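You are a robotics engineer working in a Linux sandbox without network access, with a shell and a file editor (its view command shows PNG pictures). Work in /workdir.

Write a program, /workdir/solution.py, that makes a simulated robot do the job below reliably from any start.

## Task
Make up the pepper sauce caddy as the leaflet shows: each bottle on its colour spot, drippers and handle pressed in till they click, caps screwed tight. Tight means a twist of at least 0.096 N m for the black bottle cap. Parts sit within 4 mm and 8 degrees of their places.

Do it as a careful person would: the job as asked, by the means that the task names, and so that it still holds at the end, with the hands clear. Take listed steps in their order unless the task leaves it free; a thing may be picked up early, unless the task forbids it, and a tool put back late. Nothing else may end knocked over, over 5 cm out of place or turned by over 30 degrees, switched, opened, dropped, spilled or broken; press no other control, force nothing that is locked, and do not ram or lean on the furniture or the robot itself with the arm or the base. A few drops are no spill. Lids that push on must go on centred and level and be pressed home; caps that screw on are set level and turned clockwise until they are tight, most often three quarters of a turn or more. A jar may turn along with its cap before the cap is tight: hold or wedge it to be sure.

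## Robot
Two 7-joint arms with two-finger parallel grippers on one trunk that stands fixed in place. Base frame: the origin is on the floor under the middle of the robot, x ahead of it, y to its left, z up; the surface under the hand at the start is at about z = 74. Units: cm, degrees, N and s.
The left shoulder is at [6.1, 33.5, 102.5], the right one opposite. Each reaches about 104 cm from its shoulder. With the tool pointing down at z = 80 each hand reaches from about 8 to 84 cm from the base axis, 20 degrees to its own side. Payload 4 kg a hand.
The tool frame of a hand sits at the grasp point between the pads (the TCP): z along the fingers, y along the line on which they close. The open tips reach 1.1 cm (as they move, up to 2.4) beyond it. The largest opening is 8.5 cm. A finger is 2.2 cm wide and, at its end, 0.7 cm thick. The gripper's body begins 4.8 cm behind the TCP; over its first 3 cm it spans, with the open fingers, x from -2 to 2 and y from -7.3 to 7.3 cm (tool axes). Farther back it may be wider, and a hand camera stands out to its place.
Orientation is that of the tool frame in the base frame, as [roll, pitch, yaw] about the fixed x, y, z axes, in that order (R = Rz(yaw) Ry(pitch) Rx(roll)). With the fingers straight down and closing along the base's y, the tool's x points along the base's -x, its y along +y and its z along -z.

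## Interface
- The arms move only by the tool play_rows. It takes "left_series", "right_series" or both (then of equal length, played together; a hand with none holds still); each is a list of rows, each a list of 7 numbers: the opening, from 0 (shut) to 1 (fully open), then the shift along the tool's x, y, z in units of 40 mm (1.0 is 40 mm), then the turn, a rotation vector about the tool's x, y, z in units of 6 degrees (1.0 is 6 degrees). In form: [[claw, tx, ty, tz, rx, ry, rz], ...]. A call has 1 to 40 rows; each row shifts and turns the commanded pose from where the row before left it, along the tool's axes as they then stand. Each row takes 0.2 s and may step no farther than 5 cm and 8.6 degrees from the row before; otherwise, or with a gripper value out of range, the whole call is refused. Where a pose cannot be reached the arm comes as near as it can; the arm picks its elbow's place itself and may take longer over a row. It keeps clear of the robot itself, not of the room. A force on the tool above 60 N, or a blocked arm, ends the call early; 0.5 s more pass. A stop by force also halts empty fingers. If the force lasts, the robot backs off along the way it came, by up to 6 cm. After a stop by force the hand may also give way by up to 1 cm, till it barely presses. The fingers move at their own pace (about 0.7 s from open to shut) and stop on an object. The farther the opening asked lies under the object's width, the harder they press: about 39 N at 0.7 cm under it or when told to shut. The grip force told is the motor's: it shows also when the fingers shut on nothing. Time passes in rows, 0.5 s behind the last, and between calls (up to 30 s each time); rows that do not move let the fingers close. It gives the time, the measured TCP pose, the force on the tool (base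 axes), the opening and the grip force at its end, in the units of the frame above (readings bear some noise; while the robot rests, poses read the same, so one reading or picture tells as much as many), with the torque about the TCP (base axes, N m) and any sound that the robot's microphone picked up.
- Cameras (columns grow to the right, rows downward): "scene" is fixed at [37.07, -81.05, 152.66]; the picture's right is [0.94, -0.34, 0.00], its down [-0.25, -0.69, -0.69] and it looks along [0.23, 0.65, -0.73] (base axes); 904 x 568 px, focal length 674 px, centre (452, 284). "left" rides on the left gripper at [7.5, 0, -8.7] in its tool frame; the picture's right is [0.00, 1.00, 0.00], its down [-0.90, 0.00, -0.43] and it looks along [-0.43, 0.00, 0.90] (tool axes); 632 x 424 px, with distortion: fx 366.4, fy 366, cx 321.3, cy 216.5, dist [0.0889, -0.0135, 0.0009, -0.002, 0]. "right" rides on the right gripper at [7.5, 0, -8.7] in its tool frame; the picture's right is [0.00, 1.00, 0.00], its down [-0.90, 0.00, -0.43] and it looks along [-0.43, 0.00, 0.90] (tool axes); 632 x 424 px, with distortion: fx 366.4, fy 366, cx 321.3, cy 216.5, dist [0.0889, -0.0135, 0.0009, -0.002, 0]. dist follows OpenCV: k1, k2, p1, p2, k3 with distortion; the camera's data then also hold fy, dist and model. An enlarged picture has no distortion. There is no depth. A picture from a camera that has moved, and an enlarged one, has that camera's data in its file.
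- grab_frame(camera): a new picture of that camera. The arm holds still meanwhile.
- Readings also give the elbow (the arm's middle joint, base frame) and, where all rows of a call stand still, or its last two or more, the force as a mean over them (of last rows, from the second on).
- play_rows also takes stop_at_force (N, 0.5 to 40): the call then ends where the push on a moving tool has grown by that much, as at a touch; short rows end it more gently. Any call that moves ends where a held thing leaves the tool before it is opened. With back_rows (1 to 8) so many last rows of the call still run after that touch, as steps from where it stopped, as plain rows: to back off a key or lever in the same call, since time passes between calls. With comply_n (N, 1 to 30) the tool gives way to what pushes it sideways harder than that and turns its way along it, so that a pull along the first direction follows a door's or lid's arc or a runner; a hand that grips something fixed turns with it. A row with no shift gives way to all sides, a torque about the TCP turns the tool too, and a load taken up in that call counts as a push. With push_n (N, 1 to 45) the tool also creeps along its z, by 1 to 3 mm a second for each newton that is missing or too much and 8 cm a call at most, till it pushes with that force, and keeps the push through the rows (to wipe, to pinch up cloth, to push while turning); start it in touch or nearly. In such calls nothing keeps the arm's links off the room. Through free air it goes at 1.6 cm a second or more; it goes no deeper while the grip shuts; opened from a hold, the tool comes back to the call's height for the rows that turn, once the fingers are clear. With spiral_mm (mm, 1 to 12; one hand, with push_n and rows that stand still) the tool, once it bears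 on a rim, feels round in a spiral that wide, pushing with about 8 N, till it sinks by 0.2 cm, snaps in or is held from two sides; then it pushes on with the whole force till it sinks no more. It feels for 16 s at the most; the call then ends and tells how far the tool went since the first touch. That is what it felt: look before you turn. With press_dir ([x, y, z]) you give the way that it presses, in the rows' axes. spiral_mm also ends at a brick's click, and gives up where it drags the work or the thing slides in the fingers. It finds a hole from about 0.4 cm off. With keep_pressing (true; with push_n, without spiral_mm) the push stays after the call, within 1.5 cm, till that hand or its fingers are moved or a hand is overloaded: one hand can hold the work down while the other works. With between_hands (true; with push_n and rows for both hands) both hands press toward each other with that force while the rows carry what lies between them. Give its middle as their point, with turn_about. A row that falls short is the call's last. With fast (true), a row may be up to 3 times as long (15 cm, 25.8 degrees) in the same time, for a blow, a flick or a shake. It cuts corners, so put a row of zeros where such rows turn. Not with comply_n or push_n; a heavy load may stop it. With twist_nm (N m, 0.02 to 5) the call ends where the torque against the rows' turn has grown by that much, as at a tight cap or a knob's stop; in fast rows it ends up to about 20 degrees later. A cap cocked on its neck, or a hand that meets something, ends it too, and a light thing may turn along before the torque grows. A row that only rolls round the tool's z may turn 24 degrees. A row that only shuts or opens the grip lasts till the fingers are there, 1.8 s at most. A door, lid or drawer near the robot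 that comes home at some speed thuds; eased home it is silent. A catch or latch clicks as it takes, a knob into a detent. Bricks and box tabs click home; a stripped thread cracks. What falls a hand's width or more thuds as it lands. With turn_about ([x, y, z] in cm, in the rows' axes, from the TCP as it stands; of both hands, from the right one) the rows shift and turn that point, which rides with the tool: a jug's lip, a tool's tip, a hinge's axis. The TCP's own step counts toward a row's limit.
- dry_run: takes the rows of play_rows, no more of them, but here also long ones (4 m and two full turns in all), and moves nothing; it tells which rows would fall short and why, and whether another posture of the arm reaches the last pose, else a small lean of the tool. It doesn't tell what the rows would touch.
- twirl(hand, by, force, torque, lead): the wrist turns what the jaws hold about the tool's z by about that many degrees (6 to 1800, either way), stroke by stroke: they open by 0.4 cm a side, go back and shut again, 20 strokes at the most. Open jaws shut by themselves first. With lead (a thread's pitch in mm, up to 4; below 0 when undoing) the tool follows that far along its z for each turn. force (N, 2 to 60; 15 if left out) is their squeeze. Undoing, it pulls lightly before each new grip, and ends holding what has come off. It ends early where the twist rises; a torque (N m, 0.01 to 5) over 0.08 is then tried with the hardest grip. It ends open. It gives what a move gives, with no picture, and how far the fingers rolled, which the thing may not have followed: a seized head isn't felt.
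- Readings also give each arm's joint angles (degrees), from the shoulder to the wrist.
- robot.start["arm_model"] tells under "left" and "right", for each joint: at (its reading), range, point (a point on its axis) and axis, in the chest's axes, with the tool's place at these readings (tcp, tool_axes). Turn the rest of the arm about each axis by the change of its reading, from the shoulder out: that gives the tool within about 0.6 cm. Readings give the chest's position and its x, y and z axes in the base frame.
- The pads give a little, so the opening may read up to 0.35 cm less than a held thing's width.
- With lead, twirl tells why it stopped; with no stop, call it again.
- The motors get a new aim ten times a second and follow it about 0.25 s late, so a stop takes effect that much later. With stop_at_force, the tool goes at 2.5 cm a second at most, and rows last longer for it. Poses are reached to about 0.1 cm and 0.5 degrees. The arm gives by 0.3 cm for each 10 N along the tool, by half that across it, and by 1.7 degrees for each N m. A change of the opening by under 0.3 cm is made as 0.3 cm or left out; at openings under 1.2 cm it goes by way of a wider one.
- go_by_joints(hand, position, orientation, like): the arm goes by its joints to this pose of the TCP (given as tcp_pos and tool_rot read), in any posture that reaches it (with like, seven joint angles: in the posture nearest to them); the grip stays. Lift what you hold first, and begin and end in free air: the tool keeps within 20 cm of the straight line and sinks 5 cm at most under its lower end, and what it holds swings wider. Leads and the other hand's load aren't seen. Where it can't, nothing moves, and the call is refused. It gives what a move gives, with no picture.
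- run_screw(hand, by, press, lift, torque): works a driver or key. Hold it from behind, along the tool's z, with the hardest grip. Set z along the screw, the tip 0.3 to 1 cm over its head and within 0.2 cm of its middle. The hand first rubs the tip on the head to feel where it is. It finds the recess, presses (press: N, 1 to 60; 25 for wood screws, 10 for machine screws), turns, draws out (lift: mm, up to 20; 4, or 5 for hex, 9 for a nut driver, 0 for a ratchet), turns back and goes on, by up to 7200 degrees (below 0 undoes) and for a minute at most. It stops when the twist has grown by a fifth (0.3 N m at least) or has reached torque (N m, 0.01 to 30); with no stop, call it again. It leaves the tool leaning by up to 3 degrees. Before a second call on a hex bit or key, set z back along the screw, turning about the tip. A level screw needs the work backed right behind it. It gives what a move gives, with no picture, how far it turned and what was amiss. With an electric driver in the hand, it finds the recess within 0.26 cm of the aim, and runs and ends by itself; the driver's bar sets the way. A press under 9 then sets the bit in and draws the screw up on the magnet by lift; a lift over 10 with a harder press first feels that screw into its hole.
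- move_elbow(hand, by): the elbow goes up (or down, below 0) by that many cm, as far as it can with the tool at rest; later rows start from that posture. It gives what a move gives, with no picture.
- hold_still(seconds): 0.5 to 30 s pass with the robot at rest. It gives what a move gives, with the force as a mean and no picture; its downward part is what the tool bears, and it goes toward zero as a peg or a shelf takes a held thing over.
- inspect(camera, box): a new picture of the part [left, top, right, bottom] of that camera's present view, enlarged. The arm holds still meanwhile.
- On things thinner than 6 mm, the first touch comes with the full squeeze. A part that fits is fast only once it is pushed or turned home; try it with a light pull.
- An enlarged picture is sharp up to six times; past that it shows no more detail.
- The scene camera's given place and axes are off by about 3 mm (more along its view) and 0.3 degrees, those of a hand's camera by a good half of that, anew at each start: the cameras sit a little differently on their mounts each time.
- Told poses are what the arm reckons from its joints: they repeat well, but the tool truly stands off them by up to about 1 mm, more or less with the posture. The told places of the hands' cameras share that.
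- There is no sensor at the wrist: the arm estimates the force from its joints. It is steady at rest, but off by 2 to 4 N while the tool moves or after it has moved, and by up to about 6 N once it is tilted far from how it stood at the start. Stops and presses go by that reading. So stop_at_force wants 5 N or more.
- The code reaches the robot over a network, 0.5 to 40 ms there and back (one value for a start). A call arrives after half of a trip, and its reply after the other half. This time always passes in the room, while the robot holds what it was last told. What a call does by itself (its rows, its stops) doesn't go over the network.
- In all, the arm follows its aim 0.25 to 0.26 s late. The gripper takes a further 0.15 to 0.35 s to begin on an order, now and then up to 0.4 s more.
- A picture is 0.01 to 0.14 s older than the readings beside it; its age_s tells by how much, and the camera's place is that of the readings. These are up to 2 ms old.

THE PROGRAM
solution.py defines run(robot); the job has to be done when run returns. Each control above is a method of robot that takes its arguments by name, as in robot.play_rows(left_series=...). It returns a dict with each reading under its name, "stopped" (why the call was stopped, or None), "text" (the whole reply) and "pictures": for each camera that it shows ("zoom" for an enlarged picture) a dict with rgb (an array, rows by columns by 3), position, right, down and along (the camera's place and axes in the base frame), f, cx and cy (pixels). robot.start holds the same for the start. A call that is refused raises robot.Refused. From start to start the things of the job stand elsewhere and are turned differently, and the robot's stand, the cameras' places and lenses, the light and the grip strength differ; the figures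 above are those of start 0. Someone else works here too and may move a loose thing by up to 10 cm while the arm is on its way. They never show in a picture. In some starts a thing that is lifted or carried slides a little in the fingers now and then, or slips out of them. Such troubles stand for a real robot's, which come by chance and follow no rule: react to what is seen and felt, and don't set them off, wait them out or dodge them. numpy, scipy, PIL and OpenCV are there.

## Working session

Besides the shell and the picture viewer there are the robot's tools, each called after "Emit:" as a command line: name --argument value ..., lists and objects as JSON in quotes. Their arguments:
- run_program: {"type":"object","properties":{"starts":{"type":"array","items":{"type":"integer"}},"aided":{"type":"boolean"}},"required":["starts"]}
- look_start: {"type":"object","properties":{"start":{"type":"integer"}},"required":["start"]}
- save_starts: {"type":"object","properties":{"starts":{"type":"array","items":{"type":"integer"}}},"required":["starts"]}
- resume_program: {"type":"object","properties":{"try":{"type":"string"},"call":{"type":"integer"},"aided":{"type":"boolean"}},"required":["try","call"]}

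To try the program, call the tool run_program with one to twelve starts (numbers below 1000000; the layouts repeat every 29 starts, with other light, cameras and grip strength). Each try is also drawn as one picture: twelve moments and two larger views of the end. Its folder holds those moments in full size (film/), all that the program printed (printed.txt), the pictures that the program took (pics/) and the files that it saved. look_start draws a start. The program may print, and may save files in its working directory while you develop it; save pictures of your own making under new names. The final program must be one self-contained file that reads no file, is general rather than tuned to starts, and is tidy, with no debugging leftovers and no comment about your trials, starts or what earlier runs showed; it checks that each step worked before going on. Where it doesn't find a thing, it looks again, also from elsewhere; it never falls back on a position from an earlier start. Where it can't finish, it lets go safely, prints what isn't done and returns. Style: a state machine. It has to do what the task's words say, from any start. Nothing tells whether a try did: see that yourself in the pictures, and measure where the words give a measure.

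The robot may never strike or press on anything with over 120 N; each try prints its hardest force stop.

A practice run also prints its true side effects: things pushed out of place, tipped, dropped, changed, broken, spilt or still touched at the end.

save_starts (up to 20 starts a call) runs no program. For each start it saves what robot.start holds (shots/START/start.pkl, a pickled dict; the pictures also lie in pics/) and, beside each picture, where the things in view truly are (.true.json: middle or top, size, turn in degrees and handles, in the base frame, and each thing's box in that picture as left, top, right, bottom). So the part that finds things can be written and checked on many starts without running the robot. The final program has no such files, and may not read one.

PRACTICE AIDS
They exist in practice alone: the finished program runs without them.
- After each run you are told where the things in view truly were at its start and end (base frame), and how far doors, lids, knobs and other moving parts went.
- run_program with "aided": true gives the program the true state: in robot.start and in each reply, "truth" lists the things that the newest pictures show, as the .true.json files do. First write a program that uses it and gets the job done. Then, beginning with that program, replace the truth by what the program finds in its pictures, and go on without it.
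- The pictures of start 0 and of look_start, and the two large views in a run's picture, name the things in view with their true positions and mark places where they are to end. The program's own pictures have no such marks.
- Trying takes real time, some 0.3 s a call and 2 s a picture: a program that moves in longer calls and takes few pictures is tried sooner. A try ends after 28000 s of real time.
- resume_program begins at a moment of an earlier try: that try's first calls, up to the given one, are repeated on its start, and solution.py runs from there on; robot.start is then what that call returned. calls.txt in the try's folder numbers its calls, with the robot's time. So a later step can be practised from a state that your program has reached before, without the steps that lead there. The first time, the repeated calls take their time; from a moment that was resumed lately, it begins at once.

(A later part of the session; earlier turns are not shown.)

```bash
cd /workdir; cat src/c_shapes.py src/d_arm.py
```

```text
# ----------------------------------------------------------------------------
# The kit's parts (each with its origin in the middle of its foot) and the hand
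# ----------------------------------------------------------------------------

FLOOR, RIM = 0.8, 5.2                       # heights in the caddy
CELL = 2.7                                  # a colour spot lies this far from both dividers
SOCKET, SOCKET_TOP = 7.4, 3.4
PLATE_HEIGHT = 4.4
RACK_FLOOR, RACK_PITCH = 0.4, 4.5
COLLAR, MOUTH = 9.5, 11.2                   # heights on a bottle
PLUG, FLANGE_TOP, NOZZLE_TOP = 0.8, 1.6, 2.0
CAP_HEIGHT, CAP_WIDTH = 3.2, 3.0
BAR = 15.0                                  # height of the handle's bar over its feet
LEAFLET_SLOPE = np.array([0.577, 0, 1])


def caddy_shape():
    shape = Shape(0.4)
    inner, groove = 4.955, 0.465
    for signs in mirrored(1, 1):
        m = np.array([*signs, 1])
        shape.line(*m * [(6.0, 0, RIM), (6.0, groove, RIM), (inner, groove, RIM), (inner, inner, RIM),
                         (groove, inner, RIM), (groove, 5.45, RIM), (0, 5.45, RIM)])
        shape.line(*m * [(0, 5.95, RIM), (6.4, 5.95, RIM), (6.4, 0, RIM)])
        shape.line(*m * [(6.4, 5.95, FLOOR), (8.6, 5.95, FLOOR), (8.6, 1.6, FLOOR)])
        shape.line(*m * [(6.4, 1.6, SOCKET_TOP), (8.6, 1.6, SOCKET_TOP), (8.6, 0, SOCKET_TOP)])
        shape.line(*m * [(inner, groove, RIM), (inner, groove, FLOOR), (inner, inner, FLOOR),
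                         (groove, inner, FLOOR), (groove, inner, RIM)])
        for on_floor, on_wall in ((1.617, 1.27), (1.17, 0.87)):
            shape.ring(m * (CELL, CELL, FLOOR + 0.02), on_floor)
            shape.ring(m * (CELL, 5.98, 3.05), on_wall, X, Z)
        shape.box(m * (inner, groove, 0), m * (6.4, 5.95, RIM))
        shape.box(m * (groove, inner, 0), m * (6.4, 5.95, RIM))
    for side in (-1, 1):
        shape.box((side * 6.0, -5.95, 0), (side * 6.4, 5.95, RIM))
        shape.box((-6.4, side * 5.45, 0), (6.4, side * 5.95, RIM))
        shape.box((side * 6.4, -1.6, 0), (side * 8.6, 1.6, SOCKET_TOP))
        shape.ring((side * SOCKET, 0, SOCKET_TOP), 0.567)
    shape.box((-8.6, -5.95, 0), (8.6, 5.95, FLOOR))
    return shape


def divider_shape(half, slot_on_top):
    shape = Shape(0.2)
    thick, top, slot = 0.405, PLATE_HEIGHT, 0.465
    for signs in mirrored(1, 1):
        m = np.array([*signs, 1])
        inner = 0.6 if slot_on_top else 0.0
        shape.line(*m * [(inner, thick, top), (half, thick, top), (half, thick, 0), (0.6, thick, 0)])
    for side in (-1, 1):
        across = [(half, top), (half, 0)] + [(0.6, top)] * slot_on_top
        for x, z in across:
            shape.line((side * x, -thick, z), (side * x, thick, z))
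            shape.line((side * x, -0.7 * thick, z), (side * x, 0.7 * thick, z))
        shape.box((side * slot, -thick, 0), (side * half, thick, top))
        mouth = top if slot_on_top else 0.0
        shape.line(*[(x, side * thick, z) for x, z in ((-slot, mouth), (-slot, top / 2), (slot, top / 2), (slot, mouth))])
    low = 0 if slot_on_top else top / 2
    shape.box((-half, -thick, low), (half, thick, low + top / 2))
    return shape


def rack_shape():
    shape = Shape(0.5)
    shape.block((-9.5, -6, 0), (9.5, 6, RACK_FLOOR))
    shape.block((-9.5, 3, 0), (9.5, 6, 2.4))
    for side in (-1, 1):
        shape.ring((side * SOCKET, RACK_PITCH, 2.4), 0.6)
        for middle in (-RACK_PITCH, 0):
            shape.block((-7, middle + side * 0.5, 0), (7, middle + side * 1.1, 1.6))
    return shape


def strip_shape():
    shape = Shape(0.5)
    shape.block((-9, -2, 0), (9, 2, 1.2))
    return shape


def leaflet_shape():
    """A sheet that leans back from its lower edge."""
    shape = Shape(1.0)
    top = LEAFLET_SLOPE * 25.7
    shape.line(top - 21 * Y, -21 * Y, 21 * Y, top + 21 * Y)
    for height in np.arange(0, top[2], 1.5):
        shape.box(LEAFLET_SLOPE * height - 21 * Y, (top[0] + 8, 21, height + 1.5))
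    return shape


def handle_shape():
    shape = Shape(0.35)
    for side in (-1, 1):
        x = side * SOCKET
        shape.rod((x, 0, 0.2), (x, 0, BAR - 0.9), 0.49)
        shape.ring((side * 8.1, 0, BAR), 0.9, Y, Z)
        shape.ring((x, 0, 0.15), 0.48, count=60)
        shape.box((x - 0.33, -0.33, 0), (x + 0.33, 0.33, BAR))
        shape.box((x - 0.45, -0.15, 0), (x + 0.45, 0.15, BAR))
        shape.box((x - 0.15, -0.45, 0), (x + 0.15, 0.45, BAR))
    shape.rod((-8.1, 0, BAR), (8.1, 0, BAR), 0.9)
    shape.box((-8.1, -0.63, BAR - 0.63), (8.1, 0.63, BAR + 0.63))
    return shape


def bottle_shape():
    shape = Shape(0.2)
    for quarter in range(4):
        side = turn(z=90 * quarter)
        shape.line(*apply(side, [(2.115, -1.52, 2.95), (2.115, 1.52, 2.95), (2.115, 1.52, 5.85),
                                 (2.115, -1.52, 5.85), (2.115, -1.52, 2.95)]))
        shape.rod(*apply(side, [(1.62, 1.62, 0.8), (1.62, 1.62, 7.0)]), 0.46)
    for radius in (0.7, 1.1):
        shape.ring((0, 0, MOUTH), radius)
        shape.rod((0, 0, COLLAR + 0.1), (0, 0, MOUTH), radius)
    shape.ring((0, 0, COLLAR), 1.346)
    shape.box((-2.1, -1.6, 0), (2.1, 1.6, 7.3))
    shape.box((-1.6, -2.1, 0), (1.6, 2.1, 7.3))
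    shape.drum(1.7, 0, 8.3)
    shape.glass = [(1.35, 8.3, COLLAR), (1.1, COLLAR, MOUTH)]
    return shape


def dripper_shape():
    shape = Shape(0.12)
    for height, radius in ((PLUG, 1.058), (FLANGE_TOP, 1.058), (FLANGE_TOP, 0.5), (NOZZLE_TOP, 0.305),
                           (NOZZLE_TOP, 0.127), (0.12, 0.645)):
        shape.ring((0, 0, height), radius)
    shape.rod((0, 0, PLUG), (0, 0, FLANGE_TOP), 1.058)
    shape.drum(1.058, PLUG, FLANGE_TOP)
    shape.drum(0.645, 0.12, PLUG)
    shape.drum(0.3, 0, NOZZLE_TOP)
    return shape


def cap_shape():
    shape = Shape(0.15)
    for height, radius in ((0, 1.484), (CAP_HEIGHT - 0.16, 1.452), (CAP_HEIGHT, 1.365)):
        shape.ring((0, 0, height), radius)
    shape.rod((0, 0, 0), (0, 0, 2.8), 1.483)
    shape.drum(1.45, 0, CAP_HEIGHT - 0.17)
    return shape


def finger_tip(width):
    """How far the fingertips reach beyond the TCP at this opening."""
    return np.sqrt(5.75 ** 2 - (width / 2 - 0.55) ** 2) - 3.3


def fingers_shape(width):
    """The fingers as the hand's camera sees them, in the tool's frame."""
    shape = Shape(0.15)
    pad, tip = width / 2 + 0.02, finger_tip(width)
    for side in (-1, 1):
        m = np.array([1, side, 1])
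        for back in (0.155, 0.67):
            shape.line(*m * [(1.1, pad + back, tip - 3.74), (1.1, pad + back, tip - 0.3)])
        shape.line(*m * [(1.1, pad + 0.155, tip - 3.74), (1.1, pad + 0.67, tip - 3.74)])
        shape.line(*m * [(0.87, pad + 0.1, tip), (0.87, pad + 0.65, tip)])
        shape.line(*m * [(-1.08, pad, tip - 0.6), (-1.08, pad, tip - 3.2)])
        shape.line(*m * [(0.7, pad, tip), (-0.7, pad, tip)])
    return shape


def fingers_cover(width):
    """What the fingers hide from the hand's camera."""
    shape = Shape(1.0)
    pad, tip = width / 2, finger_tip(width)
    for side in (-1, 1):
        m = np.array([1, side, 1])
        shape.box(m * (-1.1, pad, tip - 3.8), m * (1.1, pad + 0.7, tip))
        shape.box(m * (-0.8, pad + 0.6, tip - 4.0), m * (0.8, pad + 1.5, tip - 0.8))
        shape.box(m * (-2.0, pad + 0.15, -8.0), m * (2.0, 7.5, tip - 3.6))
    return shape


@functools.lru_cache(None)
def hand_balls(width):
    """The hand as balls (x, y, z, radius) in the tool's frame."""
    pad, tip = width / 2, finger_tip(width)
    swing = np.arctan2(4.4, 3.7) - np.arccos((pad - 0.55) / 5.75)
    knuckle = np.array([3.06 + 3.17 * np.cos(swing + 0.12), -8.35 - 3.17 * np.sin(swing + 0.12)])
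    links = [((pad + 0.38, tip - 0.38), (pad + 0.38, tip - 3.4), 0.72, 0.4),
             ((pad + 0.9, tip - 1.5), (pad + 2.2, tip - 4.8), 0.4, 0.6),
             ((pad + 2.57, tip - 5.1), knuckle, 0.7, 0.65),
             ((pad + 0.77, tip - 4.45), (1.32, -7.75), 1.35, 0.6),
             (knuckle, (3.06, -8.35), 0.9, 0.7)]
    balls = [(side_x * x, side_y * y, z, radius) for a, b, x, radius in links
             for y, z in np.linspace(a, b, 4) for side_x, side_y in mirrored(1, 1)]
    balls += [(0, y, -8.4, 2.2) for y in (-2, 0, 2)] + [(0, 0, z, 3.9) for z in range(-12, -33, -4)]
    balls += [(8.2, 0, -10.2, 3.0), (5, 0, -11.5, 1.5), (-4.5, 0, -11.5, 2.9)]
    balls += [(6, y, -17, 2.2) for y in (-3, 0, 3)]
    return np.array(balls)


# ----------------------------------------------------------------------------
# One arm with its gripper and camera
# ----------------------------------------------------------------------------

TABLE = 74.0
FULL_OPENING = 8.5
GIVE = 0.055            # cm by which the arm is sent deeper than it stands, for each N of a push
DOWN = turn(y=180)


class Trouble(Exception):
    """A step did not work."""


class Blocked(Trouble):
    """A way is barred; nothing has moved."""


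def upright(yaw, pitch=0.0, roll=0.0):
    """The turn of a tool that points down; pitch swings the fingers toward the camera's side."""
    return turn(z=yaw) @ turn(x=roll, y=pitch) @ DOWN


def split(pose):
    """A tool's turn as its lean (a level rotation vector) and its yaw."""
    axis = np.cross(Z, -pose[:3, 2])
    tilt = unit(axis) * np.degrees(np.arctan2(norm(axis), -pose[2, 2]))
    return tilt, heading(turn(*-tilt) @ pose @ DOWN)


def line(start, end, step=4.0, spin=None):
    """The poses after start on the straight way to end, in steps of at most step cm."""
    (tilt_a, yaw_a), (tilt_b, yaw_b) = split(start), split(end)
    yaw = wrap(yaw_b - yaw_a)
    if spin is not None:
        yaw = spin + wrap(yaw - spin)
    way, tilt = end[:3, 3] - start[:3, 3], tilt_b - tilt_a
    angle = np.hypot(yaw, norm(tilt)) * (1 + max(norm(tilt_a), norm(tilt_b)) / 300)
    count = int(np.ceil(max(norm(way) / step, angle / min(7.8, 4 * step), 1)))
    return [shift(*start[:3, 3] + share * way) @ turn(*tilt_a + share * tilt) @ upright(yaw_a + share * yaw)
            for share in np.arange(1, count + 1) / count]


def through(poses, step):
    return [pose for a, b in zip(poses, poses[1:]) for pose in line(a, b, step)]


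class Arm:
    def __init__(self, robot, side):
        self.robot, self.side = robot, side
        model = robot.start["arm_model"][side]
        chest = frame(robot.start["chest position"], np.array(robot.start["chest axes"]).T)
        joints = apply(chest, model["point"] + [model["tcp"]])
        self.shoulder = joints[1]
        self.upper, self.fore, self.hand = norm(np.diff(joints[[1, 3, 5, 7]], axis=0))
        self.reach = self.upper + self.fore - 1.3
        self.roll_sense = np.sign(np.dot(model["axis"][6], model["tool_axes"][2]))
        self.outward = np.sign(self.shoulder[1])
        self.clicks = 0
        self.read(robot.start)
        self.aim, self.opening = self.pose, min(self.width, FULL_OPENING)
        self.lens = View(robot.start["pictures"][side])
        self.camera, self.mount = inverse(self.pose) @ self.lens.told, np.eye(4)
        self.held, self.held_width = None, 0.0

    def read(self, reply):
        self.pose = frame(reply[self.side + "_tcp_pos"],
                          Rotation.from_euler("xyz", reply[self.side + "_tool_rot"], degrees=True).as_matrix())
        self.width = reply[self.side + "_gripper_width"]
        self.force = np.array(reply[self.side + "_ft_force"])
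        self.twist = reply[self.side + "_ft_torque"][2]
        self.joints = reply[self.side + "_joint angles"]
        self.stopped = reply["stopped"]
        self.clicks += reply["text"].count("snap")

    def call(self, control, **arguments):
        try:
            reply = getattr(self.robot, control)(**arguments)
        except self.robot.Refused as refusal:
            raise Trouble(f"{control} was refused: {refusal}") from refusal
        if self.side + "_tcp_pos" in reply:
            self.read(reply)
        return reply

    # Reach

    def wrist(self, pose):
        return pose[..., :3, 3] - self.hand * pose[..., :3, 2]

    def posture(self, pose):
        """With the elbow up: the stretch (cm), the upper arm's rise, the forearm's heading, the wrist's bend,
        its twist (zero with the camera away from the elbow) and the forearm's roll (zero with the hand bent down)."""
        way = self.wrist(pose) - self.shoulder
        stretch, ahead, side = norm(way), unit(way), unit(np.cross(Z, way))
        along = np.minimum(self.upper, (self.upper ** 2 - self.fore ** 2 + stretch ** 2) / (2 * stretch))[..., None]
        upper = along * ahead + np.sqrt(self.upper ** 2 - along ** 2) * np.cross(ahead, side)
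        fore, (x, y, z) = unit(way - upper), np.moveaxis(pose[..., :3, :3], -1, 0)
        return stretch, *np.degrees([np.arctan2(upper[..., 2], dot(upper, np.cross(side, Z))),
                                     np.arctan2(way[..., 1], way[..., 0]), np.arccos(dot(fore, z)),
                                     np.arctan2(dot(fore, y), dot(fore, x)),
                                     np.arctan2(dot(z, side), dot(z, np.cross(side, fore)))])

    def strain(self, pose):
        """How awkward a pose is, or each of several: zero if easy, infinite if out of reach."""
        stretch, rise, _, bend, twist, roll = self.posture(pose)
        across = -np.minimum(self.outward * pose[..., 1, 3], self.outward * self.wrist(pose)[..., 1])
        beyond = np.array([(stretch - self.reach + 4) / 3, (37 - stretch) / 3, (rise - 72) / 10, (bend - 98) / 10,
                           (abs(twist) - 100) / 35, (abs(roll) - 70) / 25, (across - 24) / 7])
        cost = (np.maximum(beyond, 0) ** 2).sum(0) + (np.maximum(40 - bend, 0) / 12) ** 2
        return np.where(beyond.max(0) < 1.3, cost, np.inf)[()]

    def within_reach(self, pose):
        """The pose, drawn toward the shoulder as far as the arm needs."""
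        for _ in range(40):
            stretch, _, _, bend, _, _ = self.posture(pose)
            if stretch < self.reach + 0.2 and bend < 111:
                break
            pose = shift(*0.5 * unit((self.shoulder - self.wrist(pose))[:2])) @ pose
        return pose

    def spin_to(self, pose):
        """About how far the tool has to yaw to get there without passing the wrist's stop."""
        bearing = self.posture(self.pose)[2]
        _, _, new_bearing, _, new_twist, _ = self.posture(pose)
        return new_twist + self.roll_sense * self.joints[6] + wrap(new_bearing - bearing)

    # Moves

    def miss(self):
        """How far the tool stands from where it was sent (cm, degrees)."""
        off = inverse(self.aim) @ self.pose
        return float(norm(off[:3, 3])), float(norm(rotation_vector(off)))

    def rows(self, path):
        steps = [inverse(a) @ b for a, b in zip([self.aim] + path, path)]
        return [[float(v) for v in (self.opening / FULL_OPENING, *s[:3, 3] / 4, *rotation_vector(s) / 6)]
                for s in steps]

    def can_follow(self, path):
        """Whether the robot finds nearly all of a path in reach and clear of its other arm."""
        rows = self.rows(path[::-(len(path) // 40 + 1)][::-1])
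        short = re.search(r"fall short: row ([\d, ]+)", self.call("dry_run", **{self.side + "_series": rows})["text"])
        return not short or short[1].count(",") < 2

    def follow(self, path, **options):
        """Plays the poses as rows. Tells whether the call ran to its end."""
        rows = self.rows(path)
        self.aim = path[-1]
        for first in range(0, len(rows), 40):
            self.call("play_rows", **{self.side + "_series": rows[first:first + 40]}, **options)
            if self.stopped or "push_n" in options:
                self.aim = self.pose
            if self.has_lost_load():
                raise Trouble(f"the {self.held.kind.name} slipped out of the fingers")
            if self.stopped:
                return False
        return True

    def go(self, path, **options):
        """Follows a path through free air to its end."""
        for _ in range(3):
            if not self.follow(path, **options):
                raise Trouble(f"the {self.side} arm was stopped: {self.stopped}")
            distance, angle = self.miss()
            if distance < 0.25 and angle < 1.2:
                return
            self.aim, path = self.pose, line(self.pose, path[-1], 1.0)
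            if distance > 3 or angle > 10:
                break
        if distance > 0.6 or angle > 3:
            raise Trouble(f"the {self.side} arm fell short by {distance:.1f} cm and {angle:.0f} degrees")

    def move(self, pose, step=3.0, **options):
        self.go(line(self.aim, pose, step), **options)

    def withdraw(self, pose):
        """Goes toward a pose as far as the arm can."""
        self.follow(line(self.aim, self.within_reach(pose), 1.2))
        self.aim = self.pose

    def unwind(self, pose):
        """Goes to a pose by the joints, into the posture with the upper arm ahead and the elbow up."""
        angles = Rotation.from_matrix(pose[:3, :3]).as_euler("xyz", degrees=True)
        self.call("go_by_joints", hand=self.side, position=pose[:3, 3].tolist(), orientation=angles.tolist(),
                  like=[0, 25, 0, 80, 0, 80, float(-self.roll_sense * self.posture(pose)[4])])
        self.aim = self.pose

    def settle(self, pose, points, tolerance=0.035):
        """Corrects the aim until points that ride with the tool are level with their places at this pose."""
        self.move(pose, 1.0)
        for _ in range(5):
            now = apply(self.pose, points)
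            if norm((apply(pose, points) - now)[:, :2]).max() < tolerance:
                return
            centre = shift(*now.mean(0))
            error = numbers_of(inverse(centre) @ pose @ inverse(self.pose) @ centre)
            self.follow([centre @ nudge(0.8 * error) @ inverse(centre) @ self.aim])

    def set_opening(self, width):
        self.opening = float(np.clip(width, 0, FULL_OPENING))
        self.follow([self.aim])

    def bear_down(self, force, path):
        """Presses straight down along a path and keeps the push."""
        self.follow(path, push_n=float(force), press_dir=(-Z @ self.pose[:3, :3]).tolist(), keep_pressing=True)

    def ease_off(self, force):
        self.follow(line(self.aim, shift(z=GIVE * force) @ self.aim, 1.0))
        self.aim = self.pose

    def push_down(self, force):
        self.bear_down(force, [self.aim] * 7)
        self.ease_off(force)

    def has_lost_load(self):
        return self.held is not None and self.width < self.held_width - 0.45

    # Pictures

    def covered(self, view):
        """Marks what this hand and its load hide in a view."""
        view.blockers.append((fingers_cover(self.width), self.pose, 0.15))
        if self.held:
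            view.blockers.append((self.held.kind.shape, self.held.pose, 0.1))
        return view

    def look(self, points=None):
        """A picture from the hand; given points, it is enlarged round them."""
        if points is None:
            picture = self.call("grab_frame", camera=self.side)["pictures"][self.side]
        else:
            self.lens.pose, size = self.pose @ self.camera @ self.mount, self.lens.size
            pixels = np.clip(self.lens.project(points), 0, size)
            half = np.clip(((np.ptp(pixels, axis=0) + 16) / size).max(), 1 / 6, 1) * size / 2
            middle = np.clip((pixels.min(0) + pixels.max(0)) / 2, half, size - half)
            box = [int(v) for v in (*middle - half, *middle + half)]
            picture = self.call("inspect", camera=self.side, box=box)["pictures"]["zoom"]
        return self.covered(View(picture, self.mount))

    def calibrate(self):
        """Finds how the camera truly sits on its mount from the fingers in its first picture."""
        view = View(self.robot.start["pictures"][self.side])
        fits = [fit_edges([view], fingers_shape(self.width), lambda n: view.told @ inverse(self.camera @ nudge(n)),
                          [0.17, 0.17, 0.25, 0.17, 0.17, 0.17], 0.02, [*guess, 0, 0, 0])
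                for guess in [0 * Z, *mirrored(0.2, 0.2, 0.35)]]
        numbers, support, _ = max(fits, key=lambda fit: fit[1])
        if support > 0.5:
            self.mount = nudge(numbers)
        return self.covered(View(self.robot.start["pictures"][self.side], self.mount))
```

```bash
cd /workdir; cat src/e_kinds.py src/f_find.py
```

```text
# ----------------------------------------------------------------------------
# Kinds of things: how each is told in a picture and where it may be gripped
# ----------------------------------------------------------------------------

class Grip:
    """Where the fingertips stand in a part's frame, and the width that they close on."""

    def __init__(self, tips, width):
        self.tips, self.width = tips, width
        self.pose = tips @ shift(z=-finger_tip(width))


class Kind:
    """marks: groups of (look, points at one height); period: the turn after which it looks the same;
    grips: for the standing part; rests: the ways it can lie, from the least fallen on."""

    def __init__(self, name, shape, marks=(), period=180, grips=(), rests=()):
        self.name, self.shape, self.marks, self.period = name, shape, marks, period
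        self.grips, self.rests = grips, rests
        self.turns = np.array([turn(z=yaw) for yaw in range(0, 360, period or 15)])
        self.outline = np.vstack(shape.clouds())
        self.foot = self.outline[self.outline[:, 2] < 0.15]
        self.height = self.outline[:, 2].max()
        self.radius = norm(self.outline[:, :2]).max()
        self.middle = self.height / 2 * Z
        self.flip = shift(z=self.height) @ turn(x=180)
        self.skin = np.vstack(shape.clouds(3))
        inner = np.random.default_rng(0).uniform(self.outline.min(0), self.outline.max(0), (600, 3))
        self.body = inner[shape.hides(inner, inner + 1e-3, -0.15)][:16]


class Rest:
    """A way for a fallen part to lie, so turned that a hand that leans toward -x can turn it further up.

    The fingers close along y on width, with their tips at one of the points; levers are the grips that turn it."""

    def __init__(self, pose, width, points, levers=((0, -45), (180, 45))):
        def grip(point, yaw, pitch):
            tips = shift(*point) @ shift(z=0.9 * np.sin(np.radians(abs(pitch)))) @ upright(yaw, pitch)
            return Grip(inverse(pose) @ tips, width)

        self.pose, self.levers = pose, [grip(point, *lever) for point in points for lever in levers if point[0] <= 0]
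        self.grips = [grip(point, yaw, pitch) for point in points for yaw in (0, 180) for pitch in range(-60, 61, 15)]


def toppled(height, middle):
    """The pose of a part that lies with its top toward -x and its axis at that height."""
    return shift(z=height) @ turn(y=-90) @ shift(z=-middle)


def border(half_x, half_y, height):
    xs, ys = np.linspace(-half_x, half_x, 9), np.linspace(-half_y, half_y, 7)
    return np.vstack([lattice(xs, ys[[0, -1]], [height]), lattice(xs[[0, -1]], ys, [height])])


def round_grips(width, height, rise, pitches):
    """Grips from all sides; leaning fingers stay higher by rise times the lean's tangent."""
    return [Grip(shift(z=height + rise * np.tan(np.radians(abs(pitch)))) @ upright(yaw, pitch), width)
            for yaw in range(0, 360, 15) for pitch in pitches]


def bottle_kind(colour):
    marks = [("solid", border(1.6, 1.6, 1.5)), ("solid", border(1.6, 1.6, 6.0)), ("clear", border(2.9, 2.9, 6.0)),
             (colour, circle(0.8, 7.0))]
    return Kind(colour + " bottle", bottle_shape(), marks, 90,
                round_grips(2.2, COLLAR + 0.2, 0.8, (0, -12, 12, -24, 24, -33, 33)),
                [Rest(toppled(2.1, 5.0), 4.2, [(0, 0, 0.7), (2.6, 0, 0.7)]),
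                 Rest(toppled(2.7, 5.0) @ turn(z=45), 5.45, [(0, 0, 1.3), (2.6, 0, 1.3)])])


def divider_kind(name, half, slot_on_top, places):
    grips = [Grip(shift(x, 0, 2.7) @ upright(yaw, pitch), 0.8)
             for x in places for yaw in (0, 180) for pitch in (0, -10, 10, -20, 20)]
    middle, end = PLATE_HEIGHT / 2, half - 2.6
    on_end = Rest(toppled(half, middle), 0.8, [(-0.3, 0, half + end - 0.5)], [(0, -45)])
    upside_down = Rest(shift(z=PLATE_HEIGHT) @ turn(x=180), 0.8, [(-end, 0, 1.8)])
    flat = Rest(shift(z=0.4) @ turn(x=-90) @ shift(z=-middle), PLATE_HEIGHT, [(-end, 0, 0.2), (end, 0, 0.2)])
    return Kind(name, divider_shape(half, slot_on_top), (), 180, grips, [on_end, upside_down, flat])


COLOURS = ("brown", "green", "yellow", "red")
BOTTLES = {colour: bottle_kind(colour) for colour in COLOURS}
LEAFLET = Kind("leaflet", leaflet_shape(),
               [("white", lattice([0.577 * z], np.linspace(-20, 20, 21), [z])) for z in (1.0, 5.0)]
               + [("clear", lattice([-1.0], np.linspace(-20, 20, 21), [0])),
                  ("clear", lattice([1.7], [-23.5, -22.3, 22.3, 23.5], [3.0]))], 360)
STRIP = Kind("wooden strip", strip_shape(), [("pine", border(8.3, 1.4, 1.2)), ("clear", border(9.9, 2.9, 1.2))])
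RACK = Kind("rack", rack_shape(),
            [("solid", border(8.8, 5.3, 0.4)), ("clear", border(10.4, 6.9, 0.4)), ("pine", border(8.5, 1, 2.4) + 4.5 * Y),
             ("solid", lattice(range(-7, 8), [RACK_PITCH], [RACK_FLOOR + BAR]))], 360)
CADDY = Kind("caddy", caddy_shape(),
             [("cedar", border(5.7, 5.45, RIM)), ("solid", border(8.0, 5.3, 0.4)), ("clear", border(9.5, 6.9, 0.4))],
             180, [Grip(shift(0, y, RIM - 2.6) @ upright(yaw, pitch), 1.0)
                   for y in (-5.45, 5.45) for yaw in (0, 180) for pitch in (0, -15, 15)])
LONG = divider_kind("long divider", 5.9, True, [0])
SHORT = divider_kind("short divider", 5.34, False, [-2, 2])
DIVIDERS = (LONG, SHORT)
HANDLE = Kind("handle", handle_shape(), (), 180,
              [Grip(shift(z=BAR) @ upright(yaw, pitch, roll) @ shift(z=1.3), 1.8)
               for yaw in (0, 180) for pitch in (0, -12, 12) for roll in (-20, 20, -28, 28)],
              [Rest(turn(y=1.6) @ toppled(0.7, BAR / 2) @ turn(z=90), 1.0, [(-3, -SOCKET, 0.2), (-3, SOCKET, 0.2)],
                    [(0, -45), (0, -30), (180, 60), (180, 45), (180, 30)])])
IN_RACK = {kind: shift(0, y, RACK_FLOOR) for kind, y in ((LONG, -RACK_PITCH), (SHORT, 0), (HANDLE, RACK_PITCH))}
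DRIPPER = Kind("dripper", dripper_shape(), [("white", circle(0.6, 1.4)), ("clear", circle(1.8, 1.2))], 0,
               round_grips(2.1, PLUG + 0.2, 0.4, (0, -10, 10, -20, 20)),
               [Rest(toppled(1.0, 1.2), 2.1, [(0, 0, 0.2)])])
CAP = Kind("cap", cap_shape(), [("black", circle(0.9, 2.9)), ("solid", circle(0.9, 0.4)), ("clear", circle(2.2, 2.0))],
           0, round_grips(CAP_WIDTH, 1.4, 0, (0, -10, 10, -20, 20)),
           [Rest(toppled(CAP_WIDTH / 2, 1.9), CAP_WIDTH, [(0, 0, 0.4)])])


class Thing:
    """A thing on the table, in a hand, or on another thing that it then moves with."""

    def __init__(self, kind, pose, carrier=None):
        self.kind, self.carrier, self.local = kind, carrier, pose

    @property
    def pose(self):
        return self.carrier.pose @ self.local if self.carrier else self.local

    @property
    def middle(self):
        return apply(self.pose, self.kind.middle)

    def stands(self):
        return self.pose[2, 2] > 0.95

    def sits_in(self, seat, along, up):
        """Whether it is in a seat, or no farther than given along the seat's x and above it."""
        off = inverse(seat) @ self.pose
        is_square = not self.kind.period or abs(wrap(heading(off), self.kind.period)) < 8
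        return is_square and off[2, 2] > 0.99 and (np.abs(off[:3, 3]) < (along, 0.5, up)).all()

    def grips(self):
        """A fallen part may be taken in any way that leaves the fingers' line about level."""
        if self.stands():
            return self.kind.grips
        grips = [Grip(turned @ grip.tips, grip.width)
                 for turned in self.kind.turns for rest in self.kind.rests for grip in rest.grips]
        ups = [self.pose[2] @ grip.pose for grip in grips]
        return [grip for grip, up in zip(grips, ups) if up[2] < -0.45 and abs(up[1]) < (0.6 if self.kind.period else 0.14)]

    def rests_on(self, other):
        """Whether this is the other thing or is carried by it."""
        return self is other or isinstance(self.carrier, Thing) and self.carrier.rests_on(other)

    def put(self, pose, carrier):
        self.carrier, self.local = carrier, inverse(carrier.pose) @ pose if carrier else pose


# ----------------------------------------------------------------------------
# Finding things in wide pictures of the table
# ----------------------------------------------------------------------------

# Colours as measured against the table's: log red / green, log blue / green, and the spread of each.
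TINTS = {"grey": (0.39, 0.02, 0.12, 0.1), "cedar": (0.79, -0.32, 0.12, 0.14), "pine": (0.63, -0.36, 0.1, 0.14),
         "red": (1.45, -0.08, 0.36, 0.2), "brown": (0.68, -0.1, 0.2, 0.14), "yellow": (0.58, -1.4, 0.16, 0.55),
         "green": (-0.03, -0.75, 0.18, 0.32)}


def tones_of(view):
    """For each pixel, measured against the table: log red / green, log blue / green and log brightness."""
    top = lattice(np.arange(30, 85, 1.5), np.arange(-55, 55, 1.5), [TABLE])
    table = np.median(view.sample(np.vstack([view.project(top[view.sees(top)]), view.centre])[None])[0], 0)
    ratio = np.log((cv2.GaussianBlur(view.rgb, (0, 0), 0.8) + 4) / (table + 4))
    return ratio[..., 0] - ratio[..., 1], ratio[..., 2] - ratio[..., 1], ratio.mean(2)


def likeness(tones, look):
    """How well each pixel matches a look."""
    red, blue, light = tones
    if look == "solid":
        return np.clip(np.maximum((np.hypot(red, blue) - 0.1) / 0.15, (-0.7 - light) / 0.3), 0, 1)
    if look == "dark wood":
        return likeness(tones, "solid") * np.clip(np.maximum((-0.4 - light) / 0.5, (blue + 0.28) / 0.12), 0, 1)
    if look == "white":
        return likeness(tones, "grey") * np.clip((light + 0.05) / 0.25, 0, 1)
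    if look == "black":
        return np.maximum(likeness(tones, "grey") * np.clip(-light / 0.3, 0, 1), np.clip((-0.9 - light) / 0.3, 0, 1))
    a, b, da, db = TINTS[look]
    return np.exp(-(((red - a) / da) ** 2 + ((blue - b) / db) ** 2) ** 2 / 6)


class Survey:
    """Searches several views for a kind's marks; what has been found is left out of later searches."""

    STEP = 0.4
    XS, YS = np.arange(24, 108, STEP), np.arange(-64, 64, STEP)

    def __init__(self, views):
        self.views = [view.seen_from(np.eye(4)) for view in views]
        self.tones = [tones_of(view) for view in views]
        self.unexplained = [np.ones(view.rgb.shape[:2], np.uint8) for view in views]
        for view, mask in zip(views, self.unexplained):
            for shape, pose, _ in view.blockers:
                self.blank(view, mask, shape, pose)

    @staticmethod
    def blank(view, mask, shape, pose):
        for cloud in shape.clouds(5):
            hull = cv2.convexHull(np.rint(view.project(apply(pose, cloud))).astype(np.int32))
            cv2.fillConvexPoly(mask, hull, 0)
            cv2.polylines(mask, [hull], True, 0, 5)

    def explain(self, thing):
        for view, mask in zip(self.views, self.unexplained):
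            self.blank(view, mask, thing.kind.shape, thing.pose)
            view.blockers.append((thing.kind.shape, thing.pose, 0.1))

    def evidence(self, look, height):
        """A map of how well the views agree on that look at that height over the table."""
        points = np.stack(np.broadcast_arrays(self.XS[:, None], self.YS, TABLE + height), -1)
        name, maps = "solid" if look == "clear" else look, []
        for view, tones, mask in zip(self.views, self.tones, self.unexplained):
            pixels = view.project(points).astype(np.float32)
            maps.append([cv2.remap(image, pixels, None, cv2.INTER_LINEAR) for image in (likeness(tones, name), mask)])
        values, seen = np.moveaxis(maps, 1, 0)
        if name != "solid":
            return (values * seen).sum(0) / (seen.sum(0) + 0.3)
        hull = np.where(seen.any(0), np.where(seen, values, 1).min(0), 0.3)
        return 1 - hull if look == "clear" else hull

    def places(self, kind, count):
        """The best few places for a kind by its marks, as (score, pose)."""
        maps = [self.evidence(look, points[0, 2]).astype(np.float32) for look, points in kind.marks]
        yaws = np.arange(0, kind.period or 1, 4.0 if kind.radius > 5 else 10.0)
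        best, best_yaw = np.zeros((2, len(self.XS), len(self.YS)))
        for yaw in yaws:
            score = 1.0
            for evidence, (look, points) in zip(maps, kind.marks):
                cells = np.rint(apply(turn(z=yaw), points)[:, :2] / self.STEP).astype(int)
                half = np.abs(cells).max()
                kernel = np.zeros((2 * half + 1,) * 2, np.float32)
                np.add.at(kernel, tuple((cells + half).T), 1 / len(cells))
                share = cv2.filter2D(evidence, -1, kernel, borderType=cv2.BORDER_REPLICATE)
                score = score * (share ** 2 if look == "clear" else share)
            best, best_yaw = np.maximum(best, score), np.where(score > best, yaw, best_yaw)
        smooth, found = cv2.GaussianBlur(best, (0, 0), 0.8), []
        for _ in range(count):
            i, j = np.unravel_index(smooth.argmax(), smooth.shape)
            found.append((float(best[i, j]), shift(self.XS[i], self.YS[j], TABLE) @ turn(z=best_yaw[i, j])))
            cv2.circle(smooth, (int(j), int(i)), int(min(kind.radius + 0.8, 4) / self.STEP), 0, -1)
        return found

    def refine(self, kind, pose):
        """Fits a kind's edges near a pose on the table; gives the support and the pose."""
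        def pose_of(n):
            return pose @ shift(n[0], n[1]) @ turn(z=n[2])
        spread = [0.3, 0.3, min(8.0, 25 / kind.radius) if kind.period else 1e-3]
        numbers, support, _ = fit_edges(self.views, kind.shape, pose_of, spread, 0.06)
        return support, pose_of(numbers)

    def find(self, kind):
        """The pose of the likeliest thing of this kind that is not yet explained, if there is one."""
        places = self.places(kind, 3)
        turns = (0, -25, 25) if kind.period == 90 else (0, 180) if kind is RACK else (0,)
        fits = [(score, *self.refine(kind, pose @ turn(z=by))) for score, pose in places for by in turns
                if score >= max(0.2, 0.6 * places[0][0])]
        _, support, pose = max(fits, key=lambda fit: fit[0] * fit[1], default=(0, 0, None))
        return pose if support > 0.3 else None

    def spots(self, caddy):
        """Where each colour's spot lies in the caddy."""
        cells = [np.array([x, y, FLOOR]) for x, y in mirrored(CELL, CELL)]
        match = np.zeros((len(cells), len(COLOURS)))
        for (i, cell), (j, colour) in itertools.product(enumerate(cells), enumerate(COLOURS)):
            points = apply(caddy.pose, cell + circle(0.5, 0.15))
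            values = [view.sample(view.project(points)[None], likeness(tones, colour))[0][view.sees(points)]
                      for view, tones in zip(self.views, self.tones)]
            match[i, j] = np.concatenate(values + [[0]]).mean()
        order = max(itertools.permutations(range(len(cells))), key=lambda o: match[o, range(len(o))].sum())
        if np.sort(match[order, range(len(order))])[1] < 0.3:
            raise Trouble("the colour spots are not plain to see")
        return {colour: cells[i] for colour, i in zip(COLOURS, order)}
```

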